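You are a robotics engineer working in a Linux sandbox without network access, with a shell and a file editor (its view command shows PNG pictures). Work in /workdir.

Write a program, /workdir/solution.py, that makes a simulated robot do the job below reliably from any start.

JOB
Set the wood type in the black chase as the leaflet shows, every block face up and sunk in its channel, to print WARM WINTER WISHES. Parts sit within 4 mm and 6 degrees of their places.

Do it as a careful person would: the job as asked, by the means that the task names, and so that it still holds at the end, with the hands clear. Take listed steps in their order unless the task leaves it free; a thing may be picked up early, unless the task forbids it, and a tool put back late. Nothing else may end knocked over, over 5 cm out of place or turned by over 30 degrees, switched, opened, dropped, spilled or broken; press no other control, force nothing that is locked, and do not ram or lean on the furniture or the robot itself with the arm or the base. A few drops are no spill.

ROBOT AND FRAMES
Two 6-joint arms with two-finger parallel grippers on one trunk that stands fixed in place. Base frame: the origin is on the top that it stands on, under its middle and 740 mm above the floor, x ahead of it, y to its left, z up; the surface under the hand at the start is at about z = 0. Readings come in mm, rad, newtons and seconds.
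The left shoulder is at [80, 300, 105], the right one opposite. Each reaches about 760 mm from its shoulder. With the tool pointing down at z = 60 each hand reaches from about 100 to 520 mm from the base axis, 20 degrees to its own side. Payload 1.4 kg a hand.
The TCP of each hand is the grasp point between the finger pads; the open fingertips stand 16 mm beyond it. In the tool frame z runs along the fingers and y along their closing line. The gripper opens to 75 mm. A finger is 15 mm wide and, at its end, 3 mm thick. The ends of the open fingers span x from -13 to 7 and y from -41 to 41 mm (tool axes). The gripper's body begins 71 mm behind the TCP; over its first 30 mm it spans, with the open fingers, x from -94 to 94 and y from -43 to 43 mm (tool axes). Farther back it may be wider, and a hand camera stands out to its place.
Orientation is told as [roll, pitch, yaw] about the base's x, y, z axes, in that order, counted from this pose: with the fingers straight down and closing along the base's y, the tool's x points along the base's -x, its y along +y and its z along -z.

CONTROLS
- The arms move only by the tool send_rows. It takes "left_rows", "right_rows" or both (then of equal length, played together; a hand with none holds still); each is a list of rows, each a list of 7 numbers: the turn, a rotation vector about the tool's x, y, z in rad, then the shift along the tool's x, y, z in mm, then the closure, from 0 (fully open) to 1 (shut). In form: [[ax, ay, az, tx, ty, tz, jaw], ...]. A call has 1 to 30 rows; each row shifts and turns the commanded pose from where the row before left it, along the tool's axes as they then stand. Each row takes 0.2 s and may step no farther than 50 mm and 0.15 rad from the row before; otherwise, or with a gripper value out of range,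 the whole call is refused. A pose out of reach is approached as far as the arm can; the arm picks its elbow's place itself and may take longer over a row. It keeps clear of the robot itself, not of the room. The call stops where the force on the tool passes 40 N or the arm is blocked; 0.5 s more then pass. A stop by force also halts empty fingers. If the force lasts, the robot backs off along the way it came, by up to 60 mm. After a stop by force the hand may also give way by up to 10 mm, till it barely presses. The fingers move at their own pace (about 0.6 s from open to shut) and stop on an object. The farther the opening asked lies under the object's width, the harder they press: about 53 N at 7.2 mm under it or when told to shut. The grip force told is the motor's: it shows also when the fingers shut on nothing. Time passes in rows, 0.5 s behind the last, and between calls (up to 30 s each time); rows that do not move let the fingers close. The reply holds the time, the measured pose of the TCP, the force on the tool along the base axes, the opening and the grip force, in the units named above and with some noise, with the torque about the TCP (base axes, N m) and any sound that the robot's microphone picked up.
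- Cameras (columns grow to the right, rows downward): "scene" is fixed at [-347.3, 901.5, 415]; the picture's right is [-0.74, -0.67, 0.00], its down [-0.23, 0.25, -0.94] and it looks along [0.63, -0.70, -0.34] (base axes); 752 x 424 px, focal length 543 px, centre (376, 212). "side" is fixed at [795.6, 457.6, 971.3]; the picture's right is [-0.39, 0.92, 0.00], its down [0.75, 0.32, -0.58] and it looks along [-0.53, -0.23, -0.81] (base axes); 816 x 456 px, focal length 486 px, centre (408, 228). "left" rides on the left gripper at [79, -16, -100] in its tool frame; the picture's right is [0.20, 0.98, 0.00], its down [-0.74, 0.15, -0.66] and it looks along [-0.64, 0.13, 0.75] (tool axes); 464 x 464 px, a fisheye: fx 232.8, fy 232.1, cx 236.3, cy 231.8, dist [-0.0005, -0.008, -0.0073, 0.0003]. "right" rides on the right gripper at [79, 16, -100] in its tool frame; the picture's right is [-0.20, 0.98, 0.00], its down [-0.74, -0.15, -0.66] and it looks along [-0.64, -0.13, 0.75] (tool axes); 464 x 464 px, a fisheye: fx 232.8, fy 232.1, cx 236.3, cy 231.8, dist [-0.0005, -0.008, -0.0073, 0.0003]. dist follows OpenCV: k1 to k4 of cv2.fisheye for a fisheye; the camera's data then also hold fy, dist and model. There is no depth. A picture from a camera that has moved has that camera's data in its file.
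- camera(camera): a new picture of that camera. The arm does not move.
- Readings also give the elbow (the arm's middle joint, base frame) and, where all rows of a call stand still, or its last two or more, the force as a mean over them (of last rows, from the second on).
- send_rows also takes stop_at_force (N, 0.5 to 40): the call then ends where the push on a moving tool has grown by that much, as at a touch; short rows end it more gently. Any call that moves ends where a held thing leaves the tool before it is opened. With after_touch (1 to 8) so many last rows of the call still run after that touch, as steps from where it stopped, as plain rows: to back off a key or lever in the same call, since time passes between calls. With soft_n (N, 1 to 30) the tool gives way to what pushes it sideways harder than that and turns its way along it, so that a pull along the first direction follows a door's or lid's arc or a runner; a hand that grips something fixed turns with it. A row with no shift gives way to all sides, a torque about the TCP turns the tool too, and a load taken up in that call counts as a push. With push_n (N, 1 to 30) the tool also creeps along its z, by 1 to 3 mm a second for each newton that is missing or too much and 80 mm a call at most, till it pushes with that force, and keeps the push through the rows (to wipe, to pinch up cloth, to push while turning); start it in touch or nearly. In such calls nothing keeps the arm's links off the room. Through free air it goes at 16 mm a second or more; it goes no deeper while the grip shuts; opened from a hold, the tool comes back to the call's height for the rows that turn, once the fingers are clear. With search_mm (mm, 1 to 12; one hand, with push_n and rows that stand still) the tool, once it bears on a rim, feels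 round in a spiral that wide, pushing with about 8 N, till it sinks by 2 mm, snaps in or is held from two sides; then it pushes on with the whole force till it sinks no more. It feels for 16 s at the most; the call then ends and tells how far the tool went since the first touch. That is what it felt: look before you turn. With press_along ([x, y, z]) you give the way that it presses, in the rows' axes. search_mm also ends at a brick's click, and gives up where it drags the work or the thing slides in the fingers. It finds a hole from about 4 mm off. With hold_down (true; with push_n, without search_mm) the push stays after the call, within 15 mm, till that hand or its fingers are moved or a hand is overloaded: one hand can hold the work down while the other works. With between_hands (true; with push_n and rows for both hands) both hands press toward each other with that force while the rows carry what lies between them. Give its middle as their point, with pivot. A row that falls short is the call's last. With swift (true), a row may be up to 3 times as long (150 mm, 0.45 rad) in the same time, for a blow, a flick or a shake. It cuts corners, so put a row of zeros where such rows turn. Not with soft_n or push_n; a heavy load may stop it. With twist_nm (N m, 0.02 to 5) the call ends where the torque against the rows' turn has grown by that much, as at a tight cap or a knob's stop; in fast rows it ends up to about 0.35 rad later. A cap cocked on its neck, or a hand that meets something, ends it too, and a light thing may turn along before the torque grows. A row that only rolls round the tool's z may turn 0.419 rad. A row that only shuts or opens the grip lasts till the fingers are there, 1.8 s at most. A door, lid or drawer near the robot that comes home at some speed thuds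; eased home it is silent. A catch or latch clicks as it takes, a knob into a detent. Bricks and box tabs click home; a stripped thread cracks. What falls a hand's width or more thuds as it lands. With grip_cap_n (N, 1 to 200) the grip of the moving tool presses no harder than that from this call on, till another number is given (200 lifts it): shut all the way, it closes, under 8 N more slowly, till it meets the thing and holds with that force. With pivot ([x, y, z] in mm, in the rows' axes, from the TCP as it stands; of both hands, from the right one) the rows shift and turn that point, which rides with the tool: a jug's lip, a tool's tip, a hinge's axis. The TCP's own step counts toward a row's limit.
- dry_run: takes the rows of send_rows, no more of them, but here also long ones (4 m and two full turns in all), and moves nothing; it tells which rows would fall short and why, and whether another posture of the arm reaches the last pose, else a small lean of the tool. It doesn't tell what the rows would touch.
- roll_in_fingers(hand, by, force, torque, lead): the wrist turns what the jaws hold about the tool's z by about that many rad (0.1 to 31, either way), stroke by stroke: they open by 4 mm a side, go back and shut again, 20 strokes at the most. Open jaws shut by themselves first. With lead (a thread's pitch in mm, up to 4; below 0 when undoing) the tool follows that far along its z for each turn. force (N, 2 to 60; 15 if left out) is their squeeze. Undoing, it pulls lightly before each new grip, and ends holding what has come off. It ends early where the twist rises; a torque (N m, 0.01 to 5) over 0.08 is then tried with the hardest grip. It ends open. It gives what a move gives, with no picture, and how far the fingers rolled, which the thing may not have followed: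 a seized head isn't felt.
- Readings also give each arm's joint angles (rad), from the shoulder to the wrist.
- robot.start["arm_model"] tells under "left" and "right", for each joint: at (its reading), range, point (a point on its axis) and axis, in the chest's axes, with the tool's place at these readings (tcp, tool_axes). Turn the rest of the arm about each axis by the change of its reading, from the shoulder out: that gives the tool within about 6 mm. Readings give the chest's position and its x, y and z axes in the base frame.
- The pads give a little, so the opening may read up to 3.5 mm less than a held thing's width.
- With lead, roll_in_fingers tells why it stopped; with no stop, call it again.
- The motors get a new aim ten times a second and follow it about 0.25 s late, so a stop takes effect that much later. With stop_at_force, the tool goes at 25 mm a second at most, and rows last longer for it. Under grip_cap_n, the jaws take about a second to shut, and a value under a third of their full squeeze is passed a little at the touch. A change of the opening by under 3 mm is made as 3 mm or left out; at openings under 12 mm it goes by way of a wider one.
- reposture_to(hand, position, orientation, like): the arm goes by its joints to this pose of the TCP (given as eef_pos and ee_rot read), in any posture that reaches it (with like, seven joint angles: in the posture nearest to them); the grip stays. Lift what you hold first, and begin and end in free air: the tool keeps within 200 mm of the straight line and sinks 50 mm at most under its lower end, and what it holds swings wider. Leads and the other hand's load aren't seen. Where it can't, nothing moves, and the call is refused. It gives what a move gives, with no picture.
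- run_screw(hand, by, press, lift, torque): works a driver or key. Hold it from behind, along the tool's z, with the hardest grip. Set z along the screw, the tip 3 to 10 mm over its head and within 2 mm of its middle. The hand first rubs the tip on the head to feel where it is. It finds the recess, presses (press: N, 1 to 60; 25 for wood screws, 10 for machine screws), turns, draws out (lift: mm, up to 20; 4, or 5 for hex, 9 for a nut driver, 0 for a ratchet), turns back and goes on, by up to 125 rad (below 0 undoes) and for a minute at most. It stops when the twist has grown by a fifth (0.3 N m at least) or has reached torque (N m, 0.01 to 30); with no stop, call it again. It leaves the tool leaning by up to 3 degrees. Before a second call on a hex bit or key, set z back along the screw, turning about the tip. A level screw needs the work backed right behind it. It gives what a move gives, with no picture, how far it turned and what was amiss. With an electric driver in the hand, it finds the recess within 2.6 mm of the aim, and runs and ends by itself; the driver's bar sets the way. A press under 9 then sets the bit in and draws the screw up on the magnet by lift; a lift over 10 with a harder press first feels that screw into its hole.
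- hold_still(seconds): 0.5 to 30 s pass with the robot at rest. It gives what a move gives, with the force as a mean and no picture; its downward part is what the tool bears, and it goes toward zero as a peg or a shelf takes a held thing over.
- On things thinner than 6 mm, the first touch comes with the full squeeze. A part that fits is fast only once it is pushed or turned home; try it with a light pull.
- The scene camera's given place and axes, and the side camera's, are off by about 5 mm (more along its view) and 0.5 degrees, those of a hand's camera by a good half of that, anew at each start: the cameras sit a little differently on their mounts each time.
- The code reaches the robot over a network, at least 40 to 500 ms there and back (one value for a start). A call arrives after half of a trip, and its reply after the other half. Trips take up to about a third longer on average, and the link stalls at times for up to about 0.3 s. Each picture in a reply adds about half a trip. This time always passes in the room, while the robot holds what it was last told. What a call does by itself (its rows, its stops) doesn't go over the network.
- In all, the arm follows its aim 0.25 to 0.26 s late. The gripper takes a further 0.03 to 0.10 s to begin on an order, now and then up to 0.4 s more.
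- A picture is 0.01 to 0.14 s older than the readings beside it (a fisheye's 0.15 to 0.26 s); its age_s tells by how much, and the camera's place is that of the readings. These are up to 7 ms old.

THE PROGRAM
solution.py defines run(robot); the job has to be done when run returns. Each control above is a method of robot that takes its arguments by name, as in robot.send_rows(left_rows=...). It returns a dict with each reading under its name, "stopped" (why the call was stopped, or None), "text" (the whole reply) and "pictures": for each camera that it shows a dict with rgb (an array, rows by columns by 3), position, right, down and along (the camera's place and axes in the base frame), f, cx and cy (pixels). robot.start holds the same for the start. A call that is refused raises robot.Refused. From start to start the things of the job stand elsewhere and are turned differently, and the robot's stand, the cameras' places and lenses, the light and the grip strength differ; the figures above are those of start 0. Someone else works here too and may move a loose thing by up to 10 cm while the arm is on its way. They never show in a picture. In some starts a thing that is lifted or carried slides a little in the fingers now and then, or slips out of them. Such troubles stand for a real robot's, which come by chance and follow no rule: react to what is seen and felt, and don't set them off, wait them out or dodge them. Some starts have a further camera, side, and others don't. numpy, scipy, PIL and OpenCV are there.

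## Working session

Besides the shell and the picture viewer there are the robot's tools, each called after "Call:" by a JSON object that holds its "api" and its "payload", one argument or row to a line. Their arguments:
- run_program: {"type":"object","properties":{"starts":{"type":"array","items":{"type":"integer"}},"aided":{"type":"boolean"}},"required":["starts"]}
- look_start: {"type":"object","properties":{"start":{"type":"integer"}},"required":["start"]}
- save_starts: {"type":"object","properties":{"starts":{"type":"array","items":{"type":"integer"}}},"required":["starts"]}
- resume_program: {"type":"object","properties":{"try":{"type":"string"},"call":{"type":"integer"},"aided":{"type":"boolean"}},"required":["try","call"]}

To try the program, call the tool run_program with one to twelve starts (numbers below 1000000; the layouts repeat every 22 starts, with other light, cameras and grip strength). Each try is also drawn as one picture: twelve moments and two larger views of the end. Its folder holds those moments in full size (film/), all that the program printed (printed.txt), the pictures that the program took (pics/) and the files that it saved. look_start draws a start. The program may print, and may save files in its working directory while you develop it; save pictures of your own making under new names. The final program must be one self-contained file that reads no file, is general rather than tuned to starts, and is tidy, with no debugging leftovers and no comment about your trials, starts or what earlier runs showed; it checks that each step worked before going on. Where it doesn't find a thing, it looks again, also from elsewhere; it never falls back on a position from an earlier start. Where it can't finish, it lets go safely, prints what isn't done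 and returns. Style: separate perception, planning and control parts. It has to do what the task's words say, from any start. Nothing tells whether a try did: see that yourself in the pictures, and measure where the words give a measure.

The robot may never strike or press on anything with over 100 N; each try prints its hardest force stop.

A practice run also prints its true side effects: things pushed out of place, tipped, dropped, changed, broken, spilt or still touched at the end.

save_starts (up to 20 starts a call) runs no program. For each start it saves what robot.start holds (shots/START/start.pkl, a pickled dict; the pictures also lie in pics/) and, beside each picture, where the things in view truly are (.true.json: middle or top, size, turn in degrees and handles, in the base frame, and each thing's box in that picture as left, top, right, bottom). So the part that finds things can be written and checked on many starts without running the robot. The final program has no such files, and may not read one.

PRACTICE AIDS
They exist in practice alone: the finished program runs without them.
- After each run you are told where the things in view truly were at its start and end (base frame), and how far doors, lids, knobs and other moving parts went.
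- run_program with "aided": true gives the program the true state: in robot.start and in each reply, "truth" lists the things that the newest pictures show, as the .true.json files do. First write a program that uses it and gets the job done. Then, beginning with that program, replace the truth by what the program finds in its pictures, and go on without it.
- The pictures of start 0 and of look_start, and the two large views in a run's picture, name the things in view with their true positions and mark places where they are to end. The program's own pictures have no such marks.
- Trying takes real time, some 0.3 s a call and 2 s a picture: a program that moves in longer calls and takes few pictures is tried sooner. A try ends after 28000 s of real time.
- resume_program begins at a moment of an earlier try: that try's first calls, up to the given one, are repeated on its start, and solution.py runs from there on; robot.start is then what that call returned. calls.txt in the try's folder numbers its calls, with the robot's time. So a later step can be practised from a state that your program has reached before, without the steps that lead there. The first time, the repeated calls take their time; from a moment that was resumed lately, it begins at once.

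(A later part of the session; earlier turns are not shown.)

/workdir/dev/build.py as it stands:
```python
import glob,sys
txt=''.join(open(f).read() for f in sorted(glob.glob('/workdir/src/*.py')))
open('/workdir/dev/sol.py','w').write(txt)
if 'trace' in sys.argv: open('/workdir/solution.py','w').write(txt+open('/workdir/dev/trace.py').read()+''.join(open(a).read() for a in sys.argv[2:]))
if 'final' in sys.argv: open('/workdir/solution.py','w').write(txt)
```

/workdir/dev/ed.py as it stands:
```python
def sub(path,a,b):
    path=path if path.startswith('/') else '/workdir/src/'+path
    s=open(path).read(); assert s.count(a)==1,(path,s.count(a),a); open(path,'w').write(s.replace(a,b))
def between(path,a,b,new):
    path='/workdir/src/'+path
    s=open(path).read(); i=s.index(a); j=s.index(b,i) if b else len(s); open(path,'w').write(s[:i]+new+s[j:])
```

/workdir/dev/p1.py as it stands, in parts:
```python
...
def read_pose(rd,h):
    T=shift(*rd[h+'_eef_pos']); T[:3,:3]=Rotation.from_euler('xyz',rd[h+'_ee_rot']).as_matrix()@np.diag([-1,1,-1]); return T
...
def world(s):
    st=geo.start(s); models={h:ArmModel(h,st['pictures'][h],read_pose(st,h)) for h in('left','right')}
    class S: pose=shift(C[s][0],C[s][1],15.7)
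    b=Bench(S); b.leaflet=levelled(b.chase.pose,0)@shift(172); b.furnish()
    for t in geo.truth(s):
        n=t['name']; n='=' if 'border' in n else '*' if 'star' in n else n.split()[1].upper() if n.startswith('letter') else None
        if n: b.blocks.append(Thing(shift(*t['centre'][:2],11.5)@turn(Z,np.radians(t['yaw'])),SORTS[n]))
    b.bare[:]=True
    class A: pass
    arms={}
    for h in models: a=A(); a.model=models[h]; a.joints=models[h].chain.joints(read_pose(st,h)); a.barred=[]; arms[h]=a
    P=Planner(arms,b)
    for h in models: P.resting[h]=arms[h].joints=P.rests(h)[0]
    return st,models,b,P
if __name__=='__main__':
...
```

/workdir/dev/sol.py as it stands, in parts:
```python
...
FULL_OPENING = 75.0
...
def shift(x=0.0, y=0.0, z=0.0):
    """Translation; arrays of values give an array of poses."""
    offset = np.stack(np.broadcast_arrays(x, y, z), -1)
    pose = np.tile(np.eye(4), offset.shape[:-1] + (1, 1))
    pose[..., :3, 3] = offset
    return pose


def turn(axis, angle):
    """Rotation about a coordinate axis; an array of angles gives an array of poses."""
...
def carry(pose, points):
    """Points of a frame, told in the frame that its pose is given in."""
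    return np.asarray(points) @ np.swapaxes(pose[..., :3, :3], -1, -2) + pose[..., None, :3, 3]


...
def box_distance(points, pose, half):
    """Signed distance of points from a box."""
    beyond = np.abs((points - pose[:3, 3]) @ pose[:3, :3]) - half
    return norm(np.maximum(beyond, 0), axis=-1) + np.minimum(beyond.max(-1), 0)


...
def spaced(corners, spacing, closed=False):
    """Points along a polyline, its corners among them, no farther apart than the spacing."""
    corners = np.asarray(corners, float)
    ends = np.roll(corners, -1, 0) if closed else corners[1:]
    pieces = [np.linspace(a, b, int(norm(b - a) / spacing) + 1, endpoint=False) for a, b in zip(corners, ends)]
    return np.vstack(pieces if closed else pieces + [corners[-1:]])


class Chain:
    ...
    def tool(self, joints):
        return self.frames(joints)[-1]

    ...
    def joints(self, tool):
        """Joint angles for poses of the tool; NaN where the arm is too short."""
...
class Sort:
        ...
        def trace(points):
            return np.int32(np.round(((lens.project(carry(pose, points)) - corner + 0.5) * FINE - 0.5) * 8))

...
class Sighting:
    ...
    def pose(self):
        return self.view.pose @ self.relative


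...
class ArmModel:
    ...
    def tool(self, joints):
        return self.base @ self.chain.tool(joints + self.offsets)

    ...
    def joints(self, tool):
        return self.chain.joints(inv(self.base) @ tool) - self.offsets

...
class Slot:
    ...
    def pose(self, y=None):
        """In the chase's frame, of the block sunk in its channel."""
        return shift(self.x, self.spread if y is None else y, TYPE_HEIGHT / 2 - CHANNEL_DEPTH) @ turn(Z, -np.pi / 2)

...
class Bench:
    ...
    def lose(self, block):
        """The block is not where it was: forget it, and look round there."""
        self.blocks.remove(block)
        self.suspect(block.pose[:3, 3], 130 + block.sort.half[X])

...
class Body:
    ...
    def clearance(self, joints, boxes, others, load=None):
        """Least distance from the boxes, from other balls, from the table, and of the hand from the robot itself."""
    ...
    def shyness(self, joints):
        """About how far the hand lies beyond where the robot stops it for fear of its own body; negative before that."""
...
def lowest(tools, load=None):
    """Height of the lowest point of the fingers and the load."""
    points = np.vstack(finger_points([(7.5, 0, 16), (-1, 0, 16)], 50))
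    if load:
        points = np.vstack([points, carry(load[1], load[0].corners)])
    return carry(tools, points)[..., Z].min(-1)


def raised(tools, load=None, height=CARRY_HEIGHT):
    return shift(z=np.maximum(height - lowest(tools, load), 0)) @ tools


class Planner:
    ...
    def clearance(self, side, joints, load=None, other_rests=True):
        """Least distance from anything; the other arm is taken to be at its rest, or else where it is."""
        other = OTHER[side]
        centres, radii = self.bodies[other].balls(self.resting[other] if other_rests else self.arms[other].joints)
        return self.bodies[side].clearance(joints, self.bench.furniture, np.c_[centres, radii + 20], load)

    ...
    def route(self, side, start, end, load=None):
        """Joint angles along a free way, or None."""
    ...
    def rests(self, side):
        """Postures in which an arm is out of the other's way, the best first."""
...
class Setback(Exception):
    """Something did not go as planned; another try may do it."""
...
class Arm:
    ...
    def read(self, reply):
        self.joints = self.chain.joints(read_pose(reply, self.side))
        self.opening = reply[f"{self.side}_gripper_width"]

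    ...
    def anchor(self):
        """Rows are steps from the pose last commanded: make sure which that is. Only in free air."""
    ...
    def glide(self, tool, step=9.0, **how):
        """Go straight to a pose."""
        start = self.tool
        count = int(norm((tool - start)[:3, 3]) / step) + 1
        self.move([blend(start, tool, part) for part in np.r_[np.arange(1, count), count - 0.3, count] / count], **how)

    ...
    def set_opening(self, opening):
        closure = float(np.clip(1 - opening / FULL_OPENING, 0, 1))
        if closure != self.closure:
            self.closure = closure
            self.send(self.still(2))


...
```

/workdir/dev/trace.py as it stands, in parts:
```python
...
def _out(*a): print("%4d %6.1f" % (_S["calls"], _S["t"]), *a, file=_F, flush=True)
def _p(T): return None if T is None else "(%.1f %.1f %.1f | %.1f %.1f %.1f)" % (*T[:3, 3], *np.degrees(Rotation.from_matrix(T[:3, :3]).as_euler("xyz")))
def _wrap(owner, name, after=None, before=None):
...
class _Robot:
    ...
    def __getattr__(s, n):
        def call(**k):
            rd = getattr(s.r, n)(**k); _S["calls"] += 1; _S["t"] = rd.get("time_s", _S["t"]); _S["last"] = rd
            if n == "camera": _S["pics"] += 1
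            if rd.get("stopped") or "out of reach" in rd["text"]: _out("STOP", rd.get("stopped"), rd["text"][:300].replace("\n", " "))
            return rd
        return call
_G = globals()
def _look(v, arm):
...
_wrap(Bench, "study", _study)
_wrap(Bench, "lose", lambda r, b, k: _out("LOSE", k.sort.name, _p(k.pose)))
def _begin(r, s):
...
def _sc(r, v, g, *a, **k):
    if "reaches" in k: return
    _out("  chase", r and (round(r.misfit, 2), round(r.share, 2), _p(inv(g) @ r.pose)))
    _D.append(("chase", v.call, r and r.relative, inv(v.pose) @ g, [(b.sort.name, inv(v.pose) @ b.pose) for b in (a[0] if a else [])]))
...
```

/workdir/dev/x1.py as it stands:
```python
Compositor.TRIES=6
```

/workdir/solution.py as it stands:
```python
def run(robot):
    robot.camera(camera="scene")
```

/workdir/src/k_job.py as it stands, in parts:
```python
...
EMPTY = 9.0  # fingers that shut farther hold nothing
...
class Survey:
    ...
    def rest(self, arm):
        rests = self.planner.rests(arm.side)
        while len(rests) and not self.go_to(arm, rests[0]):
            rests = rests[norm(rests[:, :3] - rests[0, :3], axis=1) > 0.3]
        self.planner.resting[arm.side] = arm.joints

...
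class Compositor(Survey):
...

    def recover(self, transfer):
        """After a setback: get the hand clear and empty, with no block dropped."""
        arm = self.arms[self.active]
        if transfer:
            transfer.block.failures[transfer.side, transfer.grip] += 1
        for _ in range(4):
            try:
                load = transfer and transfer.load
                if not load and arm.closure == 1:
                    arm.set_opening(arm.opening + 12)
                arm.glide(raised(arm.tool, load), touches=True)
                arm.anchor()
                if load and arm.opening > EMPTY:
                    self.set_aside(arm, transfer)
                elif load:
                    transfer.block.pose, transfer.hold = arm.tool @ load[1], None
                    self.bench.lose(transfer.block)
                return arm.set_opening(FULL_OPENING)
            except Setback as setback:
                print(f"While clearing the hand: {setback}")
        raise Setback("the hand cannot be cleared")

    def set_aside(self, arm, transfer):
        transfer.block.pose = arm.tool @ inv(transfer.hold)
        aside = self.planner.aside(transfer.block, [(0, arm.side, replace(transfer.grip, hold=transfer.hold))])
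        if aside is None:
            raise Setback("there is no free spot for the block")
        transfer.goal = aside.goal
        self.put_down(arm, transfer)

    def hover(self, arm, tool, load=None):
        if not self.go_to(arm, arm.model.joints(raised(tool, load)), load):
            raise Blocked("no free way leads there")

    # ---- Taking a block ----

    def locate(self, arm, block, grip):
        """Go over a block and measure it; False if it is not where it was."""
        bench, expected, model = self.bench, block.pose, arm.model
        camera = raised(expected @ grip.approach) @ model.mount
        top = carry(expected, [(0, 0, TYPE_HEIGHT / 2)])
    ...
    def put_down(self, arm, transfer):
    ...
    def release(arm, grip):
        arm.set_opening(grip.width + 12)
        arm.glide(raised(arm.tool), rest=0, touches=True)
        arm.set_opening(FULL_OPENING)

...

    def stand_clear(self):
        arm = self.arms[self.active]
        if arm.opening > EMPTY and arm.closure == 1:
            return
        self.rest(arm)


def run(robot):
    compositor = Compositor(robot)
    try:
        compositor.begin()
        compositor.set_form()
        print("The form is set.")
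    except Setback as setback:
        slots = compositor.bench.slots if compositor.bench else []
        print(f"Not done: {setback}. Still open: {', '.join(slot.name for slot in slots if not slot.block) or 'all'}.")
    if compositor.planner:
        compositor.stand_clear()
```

```bash
cd /workdir/dev; cat > u2.py <<'E'
from p1 import *
for s in (3,8,9):
    st,models,b,P=world(s); side='left'; m=models[side]; B=P.bodies[side]
    R=P.rests(side); print(s,'start',P.arms[side].joints, m.chain.joints(read_pose(st,side)), len(R))
    tgt=m.joints(shift(300,0,60)@turn(Y,np.pi))
    for q in R[:8]:
        print('  ',q,m.tool(q)[:3,3].round(),round(P.clearance(side,q)),round(B.shyness(q)),P.route(side,q,tgt) is not None)
    q0=m.chain.joints(read_pose(st,side)); print('from start',P.clearance(side,q0),P.route(side,q0,tgt) is not None)
    S=P.stations[side]; g=P.clearance(side,S); 
    for az in np.arange(-0.6,1.81,0.2):
        k=np.abs(S[:,0]-az)<0.1; print('   az',round(az,1),k.sum(),(g[k]>16).sum(),g[k].max().round())
E
python3 u2.py
```

```text
3 start [ 1.4  -0.11  2.09  1.16 -0.   -0.  ] [-0.01  0.44  1.33  1.37 -0.01 -0.01] 254
   [ 1.4  -0.11  2.09  1.16 -0.   -0.  ] [ 93. 493.  85.] 39 -44 False
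   [ 1.6  -0.11  2.09  1.16 -0.   -0.  ] [ 54. 496.  85.] 39 -44 False
   [ 1.4  -0.11  2.09  1.16 -0.    0.6 ] [ 70. 505.  85.] 39 -55 False
   [ 1.6  -0.11  2.09  1.16 -0.    0.6 ] [ 29. 503.  85.] 65 -60 False
   [ 1.6  -0.11  2.09  1.16 -0.   -0.6 ] [ 79. 504.  85.] 43 -59 False
   [ 1.4   0.08  1.9   1.16 -0.   -0.  ] [102. 542.  85.] 39 -74 False
   [ 1.8  -0.11  2.09  1.16 -0.   -0.6 ] [ 38. 504.  85.] 72 -55 False
   [ 1.6   0.08  1.9   1.16 -0.   -0.  ] [ 53. 546.  85.] 69 -74 False
from start 11.995900146473787 True
   az -0.6 41 37 98.0
   az -0.4 41 34 72.0
   az -0.2 41 8 34.0
   az 0.0 41 0 14.0
   az 0.2 41 1 17.0
   az 0.4 41 2 19.0
   az 0.6 41 0 9.0
   az 0.8 41 0 -14.0
   az 1.0 39 0 -20.0
   az 1.2 39 0 12.0
   az 1.4 37 22 51.0
   az 1.6 26 20 97.0
   az 1.8 9 9 96.0
8 start [ 1.4  -0.11  2.09  1.16 -0.   -0.  ] [-0.01  0.44  1.31  1.4  -0.01 -0.01] 242
   [ 1.4  -0.11  2.09  1.16 -0.   -0.  ] [ 93. 493.  85.] 39 -44 False
   [ 1.6  -0.11  2.09  1.16 -0.   -0.  ] [ 54. 496.  85.] 39 -44 False
   [ 1.4  -0.11  2.09  1.16 -0.    0.6 ] [ 70. 505.  85.] 31 -55 False
   [ 1.6  -0.11  2.09  1.16 -0.    0.6 ] [ 29. 503.  85.] 65 -60 False
   [ 1.6  -0.11  2.09  1.16 -0.   -0.6 ] [ 79. 504.  85.] 35 -59 False
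   [ 1.4   0.08  1.9   1.16 -0.   -0.  ] [102. 542.  85.] 31 -74 False
   [ 1.8  -0.11  2.09  1.16 -0.   -0.6 ] [ 38. 504.  85.] 64 -55 False
   [ 1.6   0.08  1.9   1.16 -0.   -0.  ] [ 53. 546.  85.] 69 -74 False
from start 19.557557316580727 True
   az -0.6 41 37 91.0
   az -0.4 41 23 70.0
   az -0.2 41 6 33.0
   az 0.0 41 0 11.0
   az 0.2 41 1 18.0
   az 0.4 41 3 26.0
   az 0.6 41 0 4.0
   az 0.8 41 0 -7.0
   az 1.0 39 0 -27.0
   az 1.2 39 0 4.0
   az 1.4 37 16 43.0
   az 1.6 26 19 91.0
   az 1.8 9 9 90.0
9 start [ 1.4  -0.11  2.09  1.16 -0.   -0.  ] [-0.01  0.44  1.32  1.4  -0.01 -0.01] 264
   [ 1.4  -0.11  2.09  1.16 -0.   -0.  ] [ 93. 493.  85.] 39 -44 False
   [ 1.6  -0.11  2.09  1.16 -0.   -0.  ] [ 54. 496.  85.] 39 -44 False
   [ 1.4  -0.11  2.09  1.16 -0.    0.6 ] [ 70. 505.  85.] 37 -55 False
   [ 1.6  -0.11  2.09  1.16 -0.    0.6 ] [ 29. 503.  85.] 65 -60 False
   [ 1.6  -0.11  2.09  1.16 -0.   -0.6 ] [ 79. 504.  85.] 41 -59 False
   [ 1.4   0.08  1.9   1.16 -0.   -0.  ] [102. 542.  85.] 37 -74 False
   [ 1.8  -0.11  2.09  1.16 -0.   -0.6 ] [ 38. 504.  85.] 70 -55 False
   [ 1.6   0.08  1.9   1.16 -0.   -0.  ] [ 53. 546.  85.] 69 -74 False
from start 17.055603152148144 True
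   az -0.6 41 38 102.0
   az -0.4 41 34 78.0
   az -0.2 41 10 39.0
   az 0.0 41 1 17.0
   az 0.2 41 0 14.0
   az 0.4 41 2 21.0
   az 0.6 41 0 8.0
   az 0.8 41 0 -12.0
   az 1.0 39 0 -22.0
   az 1.2 39 0 10.0
   az 1.4 37 20 49.0
   az 1.6 26 19 93.0
   az 1.8 9 9 93.0
```

```bash
cd /workdir/dev; python3 - <<'E'
from ed import *
sub('/workdir/dev/p1.py','''    for h in models: P.resting[h]=arms[h].joints=P.rests(h)[0]''','''    for h in models:
        R=P.rests(h)
        while P.route(h,arms[h].joints,R[0]) is None: R=R[norm(R[:,:3]-R[0,:3],axis=1)>0.3]
        P.resting[h]=arms[h].joints=R[0]''')
sub('/workdir/dev/p1.py','''txt+='[NOROUTE]\'''','''txt+='[NOROUTE %s %s %s %s]'%(P.route(T.side,P.resting[T.side],q0) is None,q0,q1,m.tool(np.array([q0,q1]))[:,:3,3].round().tolist())''')
E
(timeout 550 python3 p1.py 3 8 > o1.txt 2>&1 &  timeout 550 python3 p1.py 9 11 > o2.txt 2>&1; wait); cat o1.txt o2.txt
```

```text
3 -186 [[211.0, 263.0], [206.0, -355.0]] =r =l *r Wr Ar{-11} Rr Mlr *rr Wlr Ir Nr7{1} Tr Elr Rr Wrr Ir s h e s 20
8 -192 [[173.0, 193.0], [206.0, -355.0]] =r =l *r Wlr Ar Rr Mlr *r7r Wr8r Ir Nr Tr Elr Rlr Wr9{-7}r Ir s h e s 27
9 -180 [[211.0, 263.0], [206.0, -355.0]] =r =r *r Wr Ar Rr Mr *r Wr{-8} Ir Nr Tr Elr Rlr Wlr Il9r s h e s 11
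11 -82 [[256.0, 300.0], [206.0, -355.0]] =r =l *r Wr Ar{-4} Rrr Ml *r Wr{-9} Ir Nr Trr El R[NOROUTE True [ 1.64  0.62  1.24  1.28  0.   -0.08] [-0.01  0.15  1.9   1.09 -0.    0.77] [[36.0, 81.0, 66.0], [334.0, -273.0, 66.0]]]r8r Wlr Ir8r s h e s 23
```

```bash
cd /workdir/dev; python3 - <<'E'
from ed import *
between('k_job.py','    def recover(self','    def hover(self','''    def recover(self, transfer):
        """After a setback: get the hand clear and empty, with no block dropped."""
        arm = self.arms[self.active]
        if transfer:
            transfer.block.failures[transfer.side, transfer.grip] += 1
        for attempt in range(6):
            try:
                load = transfer and transfer.load
                if not load and arm.closure == 1:
                    arm.set_opening(arm.opening + 12)
                arm.glide(raised(arm.tool, load), touches=True)
                arm.anchor()
                if load and arm.opening < EMPTY:
                    transfer.block.pose, transfer.hold = arm.tool @ load[1], None
                    self.bench.lose(transfer.block)
                elif load:
                    (self.set_aside if attempt < 4 else self.let_go)(arm, transfer)
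                return arm.set_opening(FULL_OPENING)
            except Setback as setback:
                print(f"While clearing the hand: {setback}")
        raise Setback("the hand cannot be cleared")

    def set_aside(self, arm, transfer):
        transfer.block.pose = arm.tool @ inv(transfer.hold)
        aside = self.planner.aside(transfer.block, [(0, arm.side, replace(transfer.grip, hold=transfer.hold))])
        if aside is None:
            raise Setback("there is no free spot for the block")
        transfer.goal = aside.goal
        self.put_down(arm, transfer)

    def let_go(self, arm, transfer):
        """Lower the held block onto whatever is under it."""
        block, bench = transfer.block, self.bench
        outline = carry(arm.tool @ inv(transfer.hold), spaced(block.sort.corners[:4], 8, closed=True)) * (1, 1, 0)
        under = [pose[2, 3] + half[Z] for pose, half in [bench.chase_box] + [other.box for other in bench.blocks if other is not block]
                 if box_distance(outline, pose, half * (1, 1, 9)).min() < 0]
        arm.glide(shift(z=max(under, default=0) - lowest(arm.tool, transfer.load)) @ arm.tool, touches=True)
        block.pose, transfer.hold = arm.tool @ inv(transfer.hold), None
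        self.release(arm, transfer.grip)

''')
between('k_job.py','    def stand_clear(self','def run(robot)','''    def stand_clear(self):
        with suppress(Setback):
            self.rest(self.arms[self.active])


''')
sub('/workdir/dev/trace.py','''            if rd.get("stopped") or "out of reach" in rd["text"]: _out("STOP", rd.get("stopped"), rd["text"][:300].replace("\\n", " "))
''','''            if n == "dry_run":
                _S["calls"] -= _DRY
                if "every row" not in rd["text"]: _out("DRY", rd["text"][:220])
                return rd
            _S["last"] = rd
            if rd.get("stopped") or "out of reach" in rd["text"]: _out("STOP", rd.get("stopped"), rd["text"][:300].replace("\\n", " "))
            else:
                odd = [l for l in rd["text"].split("\\n") if l.strip() and not re.match(r"(left|right|time|chest|truth|picture)[ _a-z]*:", l)]
                key = re.sub(r"[-\\d.]+", "", " ".join(odd))[:60]
                _S.setdefault("odd", Counter())[key] += 1
                if odd and _S["odd"][key] <= 6: _out("TEXT", " | ".join(odd)[:250])
''')
sub('/workdir/dev/trace.py','''_S["t"] = rd.get("time_s", _S["t"]); _S["last"] = rd
''','''_S["t"] = rd.get("time_s", _S["t"])
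''')
sub('/workdir/dev/trace.py','''_G = globals()''','''_G = globals(); _DRY = 0''')
sub('/workdir/dev/trace.py','''    if "reaches" in k: return''','''    if "reaches" in k: return''')
sub('/workdir/dev/trace.py','''_wrap(Bench, "lose",''','''_wrap(_G, "mistaken", lambda r, s: r and _out("MISTAKEN", s.sort.name, round(s.misfit, 3), _p(s.pose)), lambda s: None)
_wrap(Arm, "anchor", lambda r, a: _out("   anchor", a.side, ((a.joints - a.command) * 1e3).round()))
_wrap(Bench, "lose",''')
E
grep -n "dry_run" ../runs/013_start22/calls.txt | head -3; head -3 ../runs/013_start22/calls.txt | cut -c1-200; python3 build.py trace x1.py; python3 -c "import ast;ast.parse(open('../solution.py').read())"
```

```text
1:1 0.2 s dry_run
2:2 0.4 s dry_run
3:3 0.6 s dry_run
1 0.2 s dry_run
2 0.4 s dry_run
3 0.6 s dry_run
```

Call:
{"api": "run_program", "payload": {
  "starts": [24,27,28,29,31,33,35,36,37,38,39,40],
  "aided": true
}}

```text
start 24: the program ran to its end; ended at 2242 s after 1046 calls; force stops 0; side effects: none; picture: runs/017_start24/film.png
truly, at the start (base frame, mm): diamond border block middle [441.0, 146.0, 12.0], turned -95.0 degrees; diamond border block middle [442.0, -314.0, 12.0], turned -88.0 degrees; star block middle [216.0, -359.0, 12.0], turned -124.0 degrees; letter w block middle [522.0, -382.0, 12.0], turned -61.0 degrees; letter a block middle [327.0, -322.0, 12.0], turned 50.0 degrees; letter r block middle [358.0, 355.0, 12.0], turned -155.0 degrees; letter m block middle [327.0, 280.0, 12.0], turned -74.0 degrees; star block middle [211.0, -236.0, 12.0], turned 69.0 degrees; letter w block middle [343.0, 110.0, 12.0], turned -32.0 degrees; letter i block middle [364.0, -456.0, 12.0], turned 172.0 degrees; letter n block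 middle [267.0, -417.0, 12.0], turned 26.0 degrees; letter t block middle [143.0, -160.0, 12.0], turned 163.0 degrees; letter e block middle [82.0, -118.0, 12.0], turned 10.0 degrees; letter r block middle [68.0, 125.0, 12.0], turned 141.0 degrees; letter w block middle [226.0, 125.0, 12.0], turned -172.0 degrees; letter i block middle [151.0, 35.0, 12.0], turned 99.0 degrees
truly, at the end (base frame, mm): diamond border block middle [232.0, -81.0, 15.0], turned -90.0 degrees; diamond border block middle [437.0, -81.0, 15.0], turned 90.0 degrees; star block middle [325.0, 105.0, 12.0], turned 30.0 degrees; letter w block middle [280.0, -142.0, 15.0], turned -90.0 degrees; letter a block middle [391.0, -95.0, 15.0], turned -90.0 degrees; letter r block middle [335.0, -4.0, 15.0], turned -90.0 degrees; letter m block middle [393.0, -269.0, 12.0], turned -90.0 degrees; star block middle [391.0, -165.0, 15.0], turned 90.0 degrees; letter w block middle [335.0, -149.0, 15.0], turned -90.0 degrees; letter i block middle [335.0, -119.0, 15.0], turned -90.0 degrees; letter n block middle [335.0, -94.0, 15.0], turned -90.0 degrees; letter t block middle [335.0, -60.0, 15.0], turned -90.0 degrees; letter e block middle [280.0, -36.0, 15.0], turned -90.0 degrees; letter r block middle [391.0, -65.0, 18.0], turned 86.0 degrees; letter w block middle [390.0, -132.0, 15.0], turned -90.0 degrees; letter i block middle [280.0, -112.0, 15.0], turned 90.0 degrees
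far border: the fingers did not get down beside the block; trying again
E of WINTER: the block does not go in; trying again
Not done: the R of *WARM* could not be set. Still open: R of *WARM*, M of *WARM*, * of *WARM*.

start 27: the program ran to its end; ended at 1305 s after 687 calls; force stops 0; side effects: none; picture: runs/017_start27/film.png
truly, at the start (base frame, mm): diamond border block middle [450.0, 451.0, 12.0], turned -105.0 degrees; diamond border block middle [555.0, -248.0, 12.0], turned 44.0 degrees; star block middle [175.0, -224.0, 12.0], turned 7.0 degrees; letter w block middle [267.0, -360.0, 12.0], turned 0.0 degrees; letter a block middle [125.0, -28.0, 12.0], turned -88.0 degrees; letter r block middle [124.0, 558.0, 12.0], turned 134.0 degrees; letter m block middle [98.0, 484.0, 12.0], turned -35.0 degrees; star block middle [30.0, -119.0, 12.0], turned 30.0 degrees; letter w block middle [348.0, 379.0, 12.0], turned -79.0 degrees; letter i block middle [357.0, -207.0, 12.0], turned -95.0 degrees; letter n block middle [144.0, 170.0, 12.0], turned -76.0 degrees; letter t block middle [248.0, -49.0, 12.0], turned -68.0 degrees; letter e block middle [389.0, 315.0, 12.0], turned -92.0 degrees; letter r block middle [225.0, 442.0, 12.0], turned -57.0 degrees; letter w block middle [602.0, 357.0, 12.0], turned -161.0 degrees; letter i block middle [322.0, 437.0, 12.0], turned -89.0 degrees
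truly, at the end (base frame, mm): diamond border block middle [437.0, 119.0, 15.0], turned 90.0 degrees; diamond border block middle [232.0, 119.0, 15.0], turned 90.0 degrees; star block middle [390.0, 35.0, 15.0], turned 90.0 degrees; letter w block middle [335.0, 51.0, 15.0], turned -90.0 degrees; letter a block middle [390.0, 105.0, 15.0], turned -90.0 degrees; letter r block middle [335.0, 196.0, 15.0], turned -90.0 degrees; letter m block middle [391.0, 173.0, 15.0], turned -90.0 degrees; star block middle [390.0, 205.0, 15.0], turned 90.0 degrees; letter w block middle [390.0, 68.0, 15.0], turned -90.0 degrees; letter i block middle [280.0, 88.0, 15.0], turned -90.0 degrees; letter n block middle [334.0, 106.0, 15.0], turned -90.0 degrees; letter t block middle [334.0, 141.0, 15.0], turned -90.0 degrees; letter e block middle [335.0, 168.0, 15.0], turned -90.0 degrees; letter r block middle [390.0, 138.0, 15.0], turned -90.0 degrees; letter w block middle [280.0, 58.0, 15.0], turned -90.0 degrees; letter i block middle [334.0, 81.0, 15.0], turned 90.0 degrees
I of WISHES: the block does not go in; trying again
The form is set.

start 28: the program ran to its end; ended at 1353 s after 692 calls; force stops 0; side effects: none; picture: runs/017_start28/film.png
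truly, at the start (base frame, mm): diamond border block middle [418.0, 514.0, 12.0], turned -78.0 degrees; diamond border block middle [413.0, -182.0, 12.0], turned 113.0 degrees; star block middle [166.0, -86.0, 12.0], turned 134.0 degrees; letter w block middle [232.0, -156.0, 12.0], turned 115.0 degrees; letter a block middle [105.0, 23.0, 12.0], turned 174.0 degrees; letter r block middle [152.0, 295.0, 12.0], turned 120.0 degrees; letter m block middle [57.0, 517.0, 12.0], turned 142.0 degrees; star block middle [324.0, -177.0, 12.0], turned 23.0 degrees; letter w block middle [217.0, 474.0, 12.0], turned -15.0 degrees; letter i block middle [392.0, -27.0, 12.0], turned -51.0 degrees; letter n block middle [117.0, 114.0, 12.0], turned -38.0 degrees; letter t block middle [246.0, 51.0, 12.0], turned 117.0 degrees; letter e block middle [307.0, 461.0, 12.0], turned -14.0 degrees; letter r block middle [305.0, 521.0, 12.0], turned -103.0 degrees; letter w block middle [275.0, 374.0, 12.0], turned -178.0 degrees; letter i block middle [331.0, 589.0, 12.0], turned 118.0 degrees
truly, at the end (base frame, mm): diamond border block middle [437.0, 219.0, 15.0], turned 90.0 degrees; diamond border block middle [233.0, 220.0, 15.0], turned 90.0 degrees; star block middle [390.0, 135.0, 15.0], turned 90.0 degrees; letter w block middle [280.0, 158.0, 15.0], turned -90.0 degrees; letter a block middle [391.0, 205.0, 15.0], turned -90.0 degrees; letter r block middle [335.0, 296.0, 15.0], turned -90.0 degrees; letter m block middle [390.0, 273.0, 15.0], turned -90.0 degrees; star block middle [390.0, 305.0, 15.0], turned -90.0 degrees; letter w block middle [390.0, 168.0, 15.0], turned -90.0 degrees; letter i block middle [280.0, 188.0, 15.0], turned -90.0 degrees; letter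 n block middle [335.0, 206.0, 15.0], turned -90.0 degrees; letter t block middle [336.0, 241.0, 15.0], turned -90.0 degrees; letter e block middle [335.0, 268.0, 15.0], turned -90.0 degrees; letter r block middle [391.0, 238.0, 15.0], turned -90.0 degrees; letter w block middle [335.0, 151.0, 15.0], turned -90.0 degrees; letter i block middle [335.0, 181.0, 15.0], turned 90.0 degrees
S of WISHES: the fingers did not get down beside the block; trying again
Not done: the S of WISHES could not be set. Still open: S of WISHES.

start 29: the program ran to its end; ended at 637 s after 401 calls; force stops 0; side effects: none; picture: runs/017_start29/film.png
truly, at the start (base frame, mm): diamond border block middle [499.0, 513.0, 12.0], turned -3.0 degrees; diamond border block middle [296.0, 41.0, 12.0], turned -5.0 degrees; star block middle [255.0, 362.0, 12.0], turned 87.0 degrees; letter w block middle [295.0, -260.0, 12.0], turned -38.0 degrees; letter a block middle [225.0, -67.0, 12.0], turned 162.0 degrees; letter r block middle [411.0, 644.0, 12.0], turned 67.0 degrees; letter m block middle [193.0, 382.0, 12.0], turned 91.0 degrees; star block middle [460.0, 72.0, 12.0], turned 124.0 degrees; letter w block middle [256.0, 481.0, 12.0], turned -176.0 degrees; letter i block middle [519.0, -201.0, 12.0], turned -61.0 degrees; letter n block middle [104.0, -62.0, 12.0], turned -88.0 degrees; letter t block middle [290.0, -40.0, 12.0], turned 119.0 degrees; letter e block middle [122.0, 532.0, 12.0], turned 179.0 degrees; letter r block middle [318.0, 446.0, 12.0], turned 94.0 degrees; letter w block middle [358.0, 514.0, 12.0], turned 114.0 degrees; letter i block middle [180.0, 476.0, 12.0], turned 65.0 degrees
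truly, at the end (base frame, mm): diamond border block middle [233.0, 219.0, 15.0], turned -90.0 degrees; diamond border block middle [437.0, 220.0, 15.0], turned 90.0 degrees; star block middle [391.0, 135.0, 15.0], turned -90.0 degrees; letter w block middle [295.0, -260.0, 12.0], turned -38.0 degrees; letter a block middle [225.0, -67.0, 12.0], turned 162.0 degrees; letter r block middle [411.0, 644.0, 12.0], turned 67.0 degrees; letter m block middle [193.0, 382.0, 12.0], turned 91.0 degrees; star block middle [460.0, 72.0, 12.0], turned 124.0 degrees; letter w block middle [408.0, 402.0, 12.0], turned -59.0 degrees; letter i block middle [519.0, -201.0, 12.0], turned -61.0 degrees; letter n block middle [104.0, -62.0, 12.0], turned -88.0 degrees; letter t block middle [290.0, -40.0, 12.0], turned 119.0 degrees; letter e block middle [122.0, 532.0, 12.0], turned 179.0 degrees; letter r block middle [318.0, 446.0, 12.0], turned 94.0 degrees; letter w block middle [390.0, 168.0, 20.0], turned -90.0 degrees; letter i block middle [180.0, 476.0, 12.0], turned 65.0 degrees
W of *WARM*: the left arm stopped short: stopped in row 30 (left hand): the held thing left the tool; the commanded pose is now the measured one; trying again
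W of *WARM*: the block does not go in; trying again
W of *WARM*: the block does not go in; trying again
W of *WARM*: the block does not go in; trying again
W of *WARM*: the block does not go in; trying again
W of *WARM*: the block does not go in; trying again
Not done: the W of *WARM* could not be set. Still open: W of *WARM*, A of *WARM*, R of *WARM*, M of *WARM*, * of *WARM*, W of WINTER, I of WINTER, N of WINTER, T of WINTER, E of WINTER, R of WINTER, W of WISHES, I of WISHES, S of WISHES, H of WISHES, E of WISHES, S of WISHES.

start 31: the program ran to its end; ended at 1465 s after 804 calls; force stops 0; side effects: none; picture: runs/017_start31/film.png
truly, at the start (base frame, mm): diamond border block middle [399.0, 46.0, 12.0], turned 101.0 degrees; diamond border block middle [436.0, -498.0, 12.0], turned -87.0 degrees; star block middle [385.0, -392.0, 12.0], turned -135.0 degrees; letter w block middle [228.0, -649.0, 12.0], turned 103.0 degrees; letter a block middle [221.0, -444.0, 12.0], turned -54.0 degrees; letter r block middle [535.0, 121.0, 12.0], turned 78.0 degrees; letter m block middle [147.0, -95.0, 12.0], turned 160.0 degrees; star block middle [237.0, -386.0, 12.0], turned -121.0 degrees; letter w block middle [432.0, 214.0, 12.0], turned -152.0 degrees; letter i block middle [114.0, -504.0, 12.0], turned -178.0 degrees; letter n block middle [300.0, -548.0, 12.0], turned -132.0 degrees; letter t block middle [374.0, -588.0, 12.0], turned -39.0 degrees; letter e block middle [349.0, 193.0, 12.0], turned 126.0 degrees; letter r block middle [262.0, 17.0, 12.0], turned -1.0 degrees; letter w block middle [108.0, -21.0, 12.0], turned 125.0 degrees; letter i block middle [548.0, 69.0, 12.0], turned 98.0 degrees
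truly, at the end (base frame, mm): diamond border block middle [232.0, -180.0, 15.0], turned 90.0 degrees; diamond border block middle [437.0, -181.0, 15.0], turned 90.0 degrees; star block middle [390.0, -265.0, 15.0], turned 90.0 degrees; letter w block middle [391.0, -232.0, 15.0], turned -90.0 degrees; letter a block middle [390.0, -195.0, 15.0], turned -90.0 degrees; letter r block middle [334.0, -104.0, 15.0], turned -90.0 degrees; letter m block middle [390.0, -127.0, 15.0], turned -90.0 degrees; star block middle [390.0, -95.0, 15.0], turned -90.0 degrees; letter w block middle [279.0, -242.0, 15.0], turned -90.0 degrees; letter i block middle [335.0, -219.0, 15.0], turned 90.0 degrees; letter n block middle [335.0, -194.0, 15.0], turned -90.0 degrees; letter t block middle [334.0, -159.0, 15.0], turned -90.0 degrees; letter e block middle [335.0, -132.0, 15.0], turned -90.0 degrees; letter r block middle [390.0, -162.0, 15.0], turned -90.0 degrees; letter w block middle [336.0, -249.0, 15.0], turned -90.0 degrees; letter i block middle [279.0, -212.0, 15.0], turned -90.0 degrees
near border: the block does not go in; trying again
W of WINTER: the right arm would come too near the robot itself; trying again
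W of WINTER: the right arm stopped short: out of reach; trying again
H of WISHES: no free way leads there; trying again
H of WISHES: no free way leads there; trying again
H of WISHES: no free way leads there; trying again
S of WISHES: the block does not go in; trying again
The form is set.

start 33: the program ran to its end; ended at 1639 s after 902 calls; force stops 0; side effects: none; picture: runs/017_start33/film.png
truly, at the start (base frame, mm): diamond border block middle [446.0, 237.0, 12.0], turned 120.0 degrees; diamond border block middle [476.0, -486.0, 12.0], turned 148.0 degrees; star block middle [288.0, -309.0, 12.0], turned 8.0 degrees; letter w block middle [346.0, -358.0, 12.0], turned 72.0 degrees; letter a block middle [157.0, -175.0, 12.0], turned -78.0 degrees; letter r block middle [36.0, 80.0, 12.0], turned -14.0 degrees; letter m block middle [269.0, 251.0, 12.0], turned -86.0 degrees; star block middle [475.0, -387.0, 12.0], turned -176.0 degrees; letter w block middle [341.0, 154.0, 12.0], turned -100.0 degrees; letter i block middle [119.0, -414.0, 12.0], turned 114.0 degrees; letter n block middle [260.0, -536.0, 12.0], turned 163.0 degrees; letter t block middle [250.0, -366.0, 12.0], turned -16.0 degrees; letter e block middle [151.0, 89.0, 12.0], turned 34.0 degrees; letter r block middle [85.0, 19.0, 12.0], turned 97.0 degrees; letter w block middle [86.0, -95.0, 12.0], turned 95.0 degrees; letter i block middle [206.0, 96.0, 12.0], turned 58.0 degrees
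truly, at the end (base frame, mm): diamond border block middle [233.0, -81.0, 15.0], turned 90.0 degrees; diamond border block middle [437.0, -80.0, 15.0], turned -90.0 degrees; star block middle [390.0, -165.0, 15.0], turned 90.0 degrees; letter w block middle [390.0, -132.0, 15.0], turned -90.0 degrees; letter a block middle [391.0, -95.0, 15.0], turned -90.0 degrees; letter r block middle [335.0, -4.0, 15.0], turned -91.0 degrees; letter m block middle [391.0, -27.0, 15.0], turned -90.0 degrees; star block middle [390.0, 5.0, 15.0], turned -90.0 degrees; letter w block middle [280.0, -142.0, 15.0], turned -90.0 degrees; letter i block middle [280.0, -112.0, 15.0], turned -90.0 degrees; letter n block middle [335.0, -94.0, 15.0], turned -90.0 degrees; letter t block middle [335.0, -59.0, 15.0], turned -91.0 degrees; letter e block middle [335.0, -32.0, 15.0], turned -91.0 degrees; letter r block middle [391.0, -62.0, 15.0], turned -90.0 degrees; letter w block middle [335.0, -149.0, 15.0], turned -90.0 degrees; letter i block middle [335.0, -119.0, 15.0], turned 90.0 degrees
W of WINTER: the fingers did not get down beside the block; trying again
T of WINTER: the block does not go in; trying again
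E of WISHES: the block does not go in; trying again
The form is set.

start 35: the program did not end by itself; ended at 97 s after 49 calls; force stops 0; side effects: none; picture: runs/017_start35/film.png
truly, at the start (base frame, mm): diamond border block middle [386.0, 114.0, 12.0], turned -2.0 degrees; diamond border block middle [355.0, -476.0, 12.0], turned 17.0 degrees; star block middle [152.0, -351.0, 12.0], turned 21.0 degrees; letter w block middle [423.0, -376.0, 12.0], turned -4.0 degrees; letter a block middle [262.0, -547.0, 12.0], turned -82.0 degrees; letter r block middle [292.0, 177.0, 12.0], turned -83.0 degrees; letter m block middle [123.0, 25.0, 12.0], turned 42.0 degrees; star block middle [310.0, -295.0, 12.0], turned -63.0 degrees; letter w block middle [374.0, 309.0, 12.0], turned 111.0 degrees; letter i block middle [281.0, -225.0, 12.0], turned 89.0 degrees; letter n block middle [117.0, -135.0, 12.0], turned -43.0 degrees; letter t block middle [482.0, -369.0, 12.0], turned 163.0 degrees; letter e block middle [131.0, -64.0, 12.0], turned 27.0 degrees; letter r block middle [144.0, 281.0, 12.0], turned -23.0 degrees; letter w block middle [89.0, 150.0, 12.0], turned -132.0 degrees; letter i block middle [466.0, 73.0, 12.0], turned 70.0 degrees
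truly, at the end (base frame, mm): diamond border block middle [386.0, 114.0, 12.0], turned -2.0 degrees; diamond border block middle [355.0, -476.0, 12.0], turned 17.0 degrees; star block middle [152.0, -351.0, 12.0], turned 21.0 degrees; letter w block middle [423.0, -376.0, 12.0], turned -4.0 degrees; letter a block middle [262.0, -547.0, 12.0], turned -82.0 degrees; letter r block middle [292.0, 177.0, 12.0], turned -83.0 degrees; letter m block middle [123.0, 25.0, 12.0], turned 42.0 degrees; star block middle [310.0, -295.0, 12.0], turned -63.0 degrees; letter w block middle [374.0, 309.0, 12.0], turned 111.0 degrees; letter i block middle [281.0, -225.0, 12.0], turned 89.0 degrees; letter n block middle [117.0, -135.0, 12.0], turned -43.0 degrees; letter t block middle [482.0, -369.0, 12.0], turned 163.0 degrees; letter e block middle [131.0, -64.0, 12.0], turned 27.0 degrees; letter r block middle [144.0, 281.0, 12.0], turned -23.0 degrees; letter w block middle [89.0, 150.0, 12.0], turned -132.0 degrees; letter i block middle [466.0, 73.0, 12.0], turned 70.0 degrees

start 36: the program ran to its end; ended at 2129 s after 958 calls; force stops 0; side effects: none; picture: runs/017_start36/film.png
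truly, at the start (base frame, mm): diamond border block middle [419.0, 464.0, 12.0], turned -93.0 degrees; diamond border block middle [515.0, -97.0, 12.0], turned -51.0 degrees; star block middle [250.0, -135.0, 12.0], turned 70.0 degrees; letter w block middle [447.0, 41.0, 12.0], turned -140.0 degrees; letter a block middle [343.0, -199.0, 12.0], turned -171.0 degrees; letter r block middle [340.0, 544.0, 12.0], turned 143.0 degrees; letter m block middle [65.0, 478.0, 12.0], turned 136.0 degrees; star block middle [417.0, -198.0, 12.0], turned 17.0 degrees; letter w block middle [279.0, 409.0, 12.0], turned -28.0 degrees; letter i block middle [137.0, -112.0, 12.0], turned 77.0 degrees; letter n block middle [222.0, -62.0, 12.0], turned -12.0 degrees; letter t block middle [222.0, 59.0, 12.0], turned 77.0 degrees; letter e block middle [184.0, 488.0, 12.0], turned 23.0 degrees; letter r block middle [146.0, 294.0, 12.0], turned -114.0 degrees; letter w block middle [135.0, 683.0, 12.0], turned -32.0 degrees; letter i block middle [516.0, 618.0, 12.0], turned 148.0 degrees
truly, at the end (base frame, mm): diamond border block middle [403.0, 466.0, 8.0], turned -92.0 degrees; diamond border block middle [437.0, 219.0, 15.0], turned 90.0 degrees; star block middle [250.0, -135.0, 12.0], turned 70.0 degrees; letter w block middle [447.0, 41.0, 12.0], turned -140.0 degrees; letter a block middle [343.0, -199.0, 12.0], turned -171.0 degrees; letter r block middle [340.0, 544.0, 12.0], turned 143.0 degrees; letter m block middle [65.0, 478.0, 12.0], turned 136.0 degrees; star block middle [417.0, -198.0, 12.0], turned 17.0 degrees; letter w block middle [279.0, 409.0, 12.0], turned -28.0 degrees; letter i block middle [137.0, -112.0, 12.0], turned 77.0 degrees; letter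 n block middle [222.0, -62.0, 12.0], turned -12.0 degrees; letter t block middle [222.0, 59.0, 12.0], turned 77.0 degrees; letter e block middle [184.0, 488.0, 12.0], turned 23.0 degrees; letter r block middle [146.0, 294.0, 12.0], turned -114.0 degrees; letter w block middle [135.0, 683.0, 12.0], turned -32.0 degrees; letter i block middle [516.0, 618.0, 12.0], turned 148.0 degrees
far border: the left arm stopped short: stopped in row 6 (left hand): the held thing left the tool; the commanded pose is now the measured one; trying again
far border: the fingers did not get down beside the block; trying again
far border: the left arm stopped short: stopped in row 5 (left hand): the held thing left the tool; the commanded pose is now the measured one; trying again
Not done: the near border could not be set. Still open: near border, * of *WARM*, W of *WARM*, A of *WARM*, R of *WARM*, M of *WARM*, * of *WARM*, W of WINTER, I of WINTER, N of WINTER, T of WINTER, E of WINTER, R of WINTER, W of WISHES, I of WISHES, S of WISHES, H of WISHES, E of WISHES, S of WISHES.

start 37: the program ran to its end; ended at 1119 s after 657 calls; force stops 0; side effects: none; picture: runs/017_start37/film.png
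truly, at the start (base frame, mm): diamond border block middle [472.0, 538.0, 12.0], turned -120.0 degrees; diamond border block middle [431.0, -98.0, 12.0], turned -88.0 degrees; star block middle [233.0, -211.0, 12.0], turned -85.0 degrees; letter w block middle [377.0, 36.0, 12.0], turned -72.0 degrees; letter a block middle [105.0, 97.0, 12.0], turned 63.0 degrees; letter r block middle [306.0, 524.0, 12.0], turned 157.0 degrees; letter m block middle [322.0, 458.0, 12.0], turned -82.0 degrees; star block middle [287.0, -12.0, 12.0], turned 175.0 degrees; letter w block middle [266.0, 638.0, 12.0], turned -165.0 degrees; letter i block middle [219.0, -62.0, 12.0], turned 152.0 degrees; letter n block middle [293.0, 71.0, 12.0], turned -101.0 degrees; letter t block middle [201.0, 40.0, 12.0], turned 67.0 degrees; letter e block middle [217.0, 462.0, 12.0], turned -27.0 degrees; letter r block middle [137.0, 576.0, 12.0], turned 91.0 degrees; letter w block middle [324.0, 388.0, 12.0], turned 31.0 degrees; letter i block middle [153.0, 205.0, 12.0], turned -58.0 degrees
truly, at the end (base frame, mm): diamond border block middle [437.0, 219.0, 15.0], turned 90.0 degrees; diamond border block middle [233.0, 219.0, 15.0], turned -90.0 degrees; star block middle [390.0, 305.0, 15.0], turned 90.0 degrees; letter w block middle [334.0, 151.0, 15.0], turned -90.0 degrees; letter a block middle [390.0, 205.0, 15.0], turned -90.0 degrees; letter r block middle [335.0, 296.0, 15.0], turned -90.0 degrees; letter m block middle [390.0, 273.0, 15.0], turned -90.0 degrees; star block middle [390.0, 135.0, 15.0], turned 90.0 degrees; letter w block middle [280.0, 158.0, 15.0], turned -90.0 degrees; letter i block middle [334.0, 181.0, 15.0], turned 90.0 degrees; letter n block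 middle [335.0, 206.0, 15.0], turned -90.0 degrees; letter t block middle [336.0, 241.0, 15.0], turned -90.0 degrees; letter e block middle [335.0, 268.0, 15.0], turned -90.0 degrees; letter r block middle [390.0, 238.0, 15.0], turned -90.0 degrees; letter w block middle [390.0, 168.0, 15.0], turned -90.0 degrees; letter i block middle [279.0, 188.0, 15.0], turned -90.0 degrees
E of WISHES: the block does not go in; trying again
The form is set.

start 38: the program did not end by itself; ended at 108 s after 50 calls; force stops 0; side effects: none; picture: runs/017_start38/film.png
truly, at the start (base frame, mm): diamond border block middle [524.0, 482.0, 12.0], turned 45.0 degrees; diamond border block middle [261.0, -342.0, 12.0], turned -147.0 degrees; star block middle [133.0, 208.0, 12.0], turned -30.0 degrees; letter w block middle [242.0, -97.0, 12.0], turned 49.0 degrees; letter a block middle [378.0, -153.0, 12.0], turned -131.0 degrees; letter r block middle [116.0, 425.0, 12.0], turned -143.0 degrees; letter m block middle [355.0, 447.0, 12.0], turned 73.0 degrees; star block middle [394.0, -79.0, 12.0], turned 163.0 degrees; letter w block middle [286.0, 301.0, 12.0], turned -126.0 degrees; letter i block middle [342.0, -52.0, 12.0], turned -12.0 degrees; letter n block middle [114.0, -116.0, 12.0], turned -163.0 degrees; letter t block middle [463.0, -158.0, 12.0], turned -62.0 degrees; letter e block middle [46.0, 171.0, 12.0], turned -12.0 degrees; letter r block middle [155.0, 564.0, 12.0], turned 15.0 degrees; letter w block middle [336.0, 372.0, 12.0], turned 179.0 degrees; letter i block middle [97.0, 516.0, 12.0], turned -94.0 degrees
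truly, at the end (base frame, mm): diamond border block middle [524.0, 482.0, 12.0], turned 45.0 degrees; diamond border block middle [261.0, -342.0, 12.0], turned -147.0 degrees; star block middle [133.0, 208.0, 12.0], turned -30.0 degrees; letter w block middle [242.0, -97.0, 12.0], turned 49.0 degrees; letter a block middle [378.0, -153.0, 12.0], turned -131.0 degrees; letter r block middle [116.0, 425.0, 12.0], turned -143.0 degrees; letter m block middle [355.0, 447.0, 12.0], turned 73.0 degrees; star block middle [394.0, -79.0, 12.0], turned 163.0 degrees; letter w block middle [286.0, 301.0, 12.0], turned -126.0 degrees; letter i block middle [342.0, -52.0, 12.0], turned -12.0 degrees; letter n block middle [114.0, -116.0, 12.0], turned -163.0 degrees; letter t block middle [463.0, -158.0, 12.0], turned -62.0 degrees; letter e block middle [46.0, 171.0, 12.0], turned -12.0 degrees; letter r block middle [155.0, 564.0, 12.0], turned 15.0 degrees; letter w block middle [336.0, 372.0, 12.0], turned 179.0 degrees; letter i block middle [97.0, 516.0, 12.0], turned -94.0 degrees

start 39: the program did not end by itself; ended at 107 s after 55 calls; force stops 0; side effects: none; picture: runs/017_start39/film.png
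truly, at the start (base frame, mm): diamond border block middle [544.0, 314.0, 12.0], turned 159.0 degrees; diamond border block middle [466.0, -359.0, 12.0], turned -79.0 degrees; star block middle [198.0, -394.0, 12.0], turned -33.0 degrees; letter w block middle [373.0, -371.0, 12.0], turned -66.0 degrees; letter a block middle [306.0, -133.0, 12.0], turned 172.0 degrees; letter r block middle [274.0, 303.0, 12.0], turned 177.0 degrees; letter m block middle [182.0, 258.0, 12.0], turned -105.0 degrees; star block middle [120.0, -171.0, 12.0], turned -64.0 degrees; letter w block middle [394.0, 288.0, 12.0], turned 100.0 degrees; letter i block middle [246.0, -273.0, 12.0], turned 97.0 degrees; letter n block middle [149.0, -302.0, 12.0], turned -127.0 degrees; letter t block middle [324.0, -224.0, 12.0], turned -68.0 degrees; letter e block middle [86.0, 105.0, 12.0], turned 53.0 degrees; letter r block middle [148.0, 123.0, 12.0], turned -178.0 degrees; letter w block middle [366.0, 443.0, 12.0], turned -145.0 degrees; letter i block middle [182.0, 347.0, 12.0], turned 106.0 degrees
truly, at the end (base frame, mm): diamond border block middle [544.0, 314.0, 12.0], turned 159.0 degrees; diamond border block middle [466.0, -359.0, 12.0], turned -79.0 degrees; star block middle [198.0, -394.0, 12.0], turned -33.0 degrees; letter w block middle [373.0, -371.0, 12.0], turned -66.0 degrees; letter a block middle [306.0, -133.0, 12.0], turned 172.0 degrees; letter r block middle [274.0, 303.0, 12.0], turned 177.0 degrees; letter m block middle [182.0, 258.0, 12.0], turned -105.0 degrees; star block middle [120.0, -171.0, 12.0], turned -64.0 degrees; letter w block middle [394.0, 288.0, 12.0], turned 100.0 degrees; letter i block middle [246.0, -273.0, 12.0], turned 97.0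 degrees; letter n block middle [149.0, -302.0, 12.0], turned -127.0 degrees; letter t block middle [324.0, -224.0, 12.0], turned -68.0 degrees; letter e block middle [86.0, 105.0, 12.0], turned 53.0 degrees; letter r block middle [148.0, 123.0, 12.0], turned -178.0 degrees; letter w block middle [366.0, 443.0, 12.0], turned -145.0 degrees; letter i block middle [182.0, 347.0, 12.0], turned 106.0 degrees

start 40: the program ran to its end; ended at 1471 s after 862 calls; force stops 0; side effects: none; picture: runs/017_start40/film.png
truly, at the start (base frame, mm): diamond border block middle [461.0, 397.0, 12.0], turned -101.0 degrees; diamond border block middle [421.0, -306.0, 12.0], turned -14.0 degrees; star block middle [105.0, 2.0, 12.0], turned -45.0 degrees; letter w block middle [105.0, 113.0, 12.0], turned 132.0 degrees; letter a block middle [449.0, -121.0, 12.0], turned -62.0 degrees; letter r block middle [300.0, 291.0, 12.0], turned 0.0 degrees; letter m block middle [303.0, 507.0, 12.0], turned -8.0 degrees; star block middle [241.0, -43.0, 12.0], turned -158.0 degrees; letter w block middle [581.0, 387.0, 12.0], turned 101.0 degrees; letter i block middle [209.0, -201.0, 12.0], turned 107.0 degrees; letter n block middle [373.0, -108.0, 12.0], turned -178.0 degrees; letter t block middle [180.0, -129.0, 12.0], turned 160.0 degrees; letter e block middle [125.0, 238.0, 12.0], turned 128.0 degrees; letter r block middle [350.0, 416.0, 12.0], turned -41.0 degrees; letter w block middle [236.0, 420.0, 12.0], turned 24.0 degrees; letter i block middle [219.0, 540.0, 12.0], turned -149.0 degrees
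truly, at the end (base frame, mm): diamond border block middle [437.0, 119.0, 15.0], turned 90.0 degrees; diamond border block middle [232.0, 119.0, 15.0], turned 90.0 degrees; star block middle [391.0, 35.0, 15.0], turned -90.0 degrees; letter w block middle [336.0, 51.0, 15.0], turned -90.0 degrees; letter a block middle [390.0, 105.0, 15.0], turned -90.0 degrees; letter r block middle [391.0, 137.0, 15.0], turned -90.0 degrees; letter m block middle [391.0, 173.0, 15.0], turned -90.0 degrees; star block middle [390.0, 205.0, 15.0], turned 90.0 degrees; letter w block middle [279.0, 58.0, 15.0], turned -90.0 degrees; letter i block middle [335.0, 81.0, 15.0], turned 90.0 degrees; letter n block middle [336.0, 106.0, 15.0], turned -90.0 degrees; letter t block middle [334.0, 141.0, 15.0], turned -90.0 degrees; letter e block middle [280.0, 164.0, 15.0], turned -90.0 degrees; letter r block middle [335.0, 196.0, 15.0], turned -90.0 degrees; letter w block middle [391.0, 68.0, 15.0], turned -90.0 degrees; letter i block middle [279.0, 88.0, 15.0], turned -90.0 degrees
* of *WARM*: the block does not go in; trying again
S of WISHES: the block does not go in; trying again
The form is set.
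```

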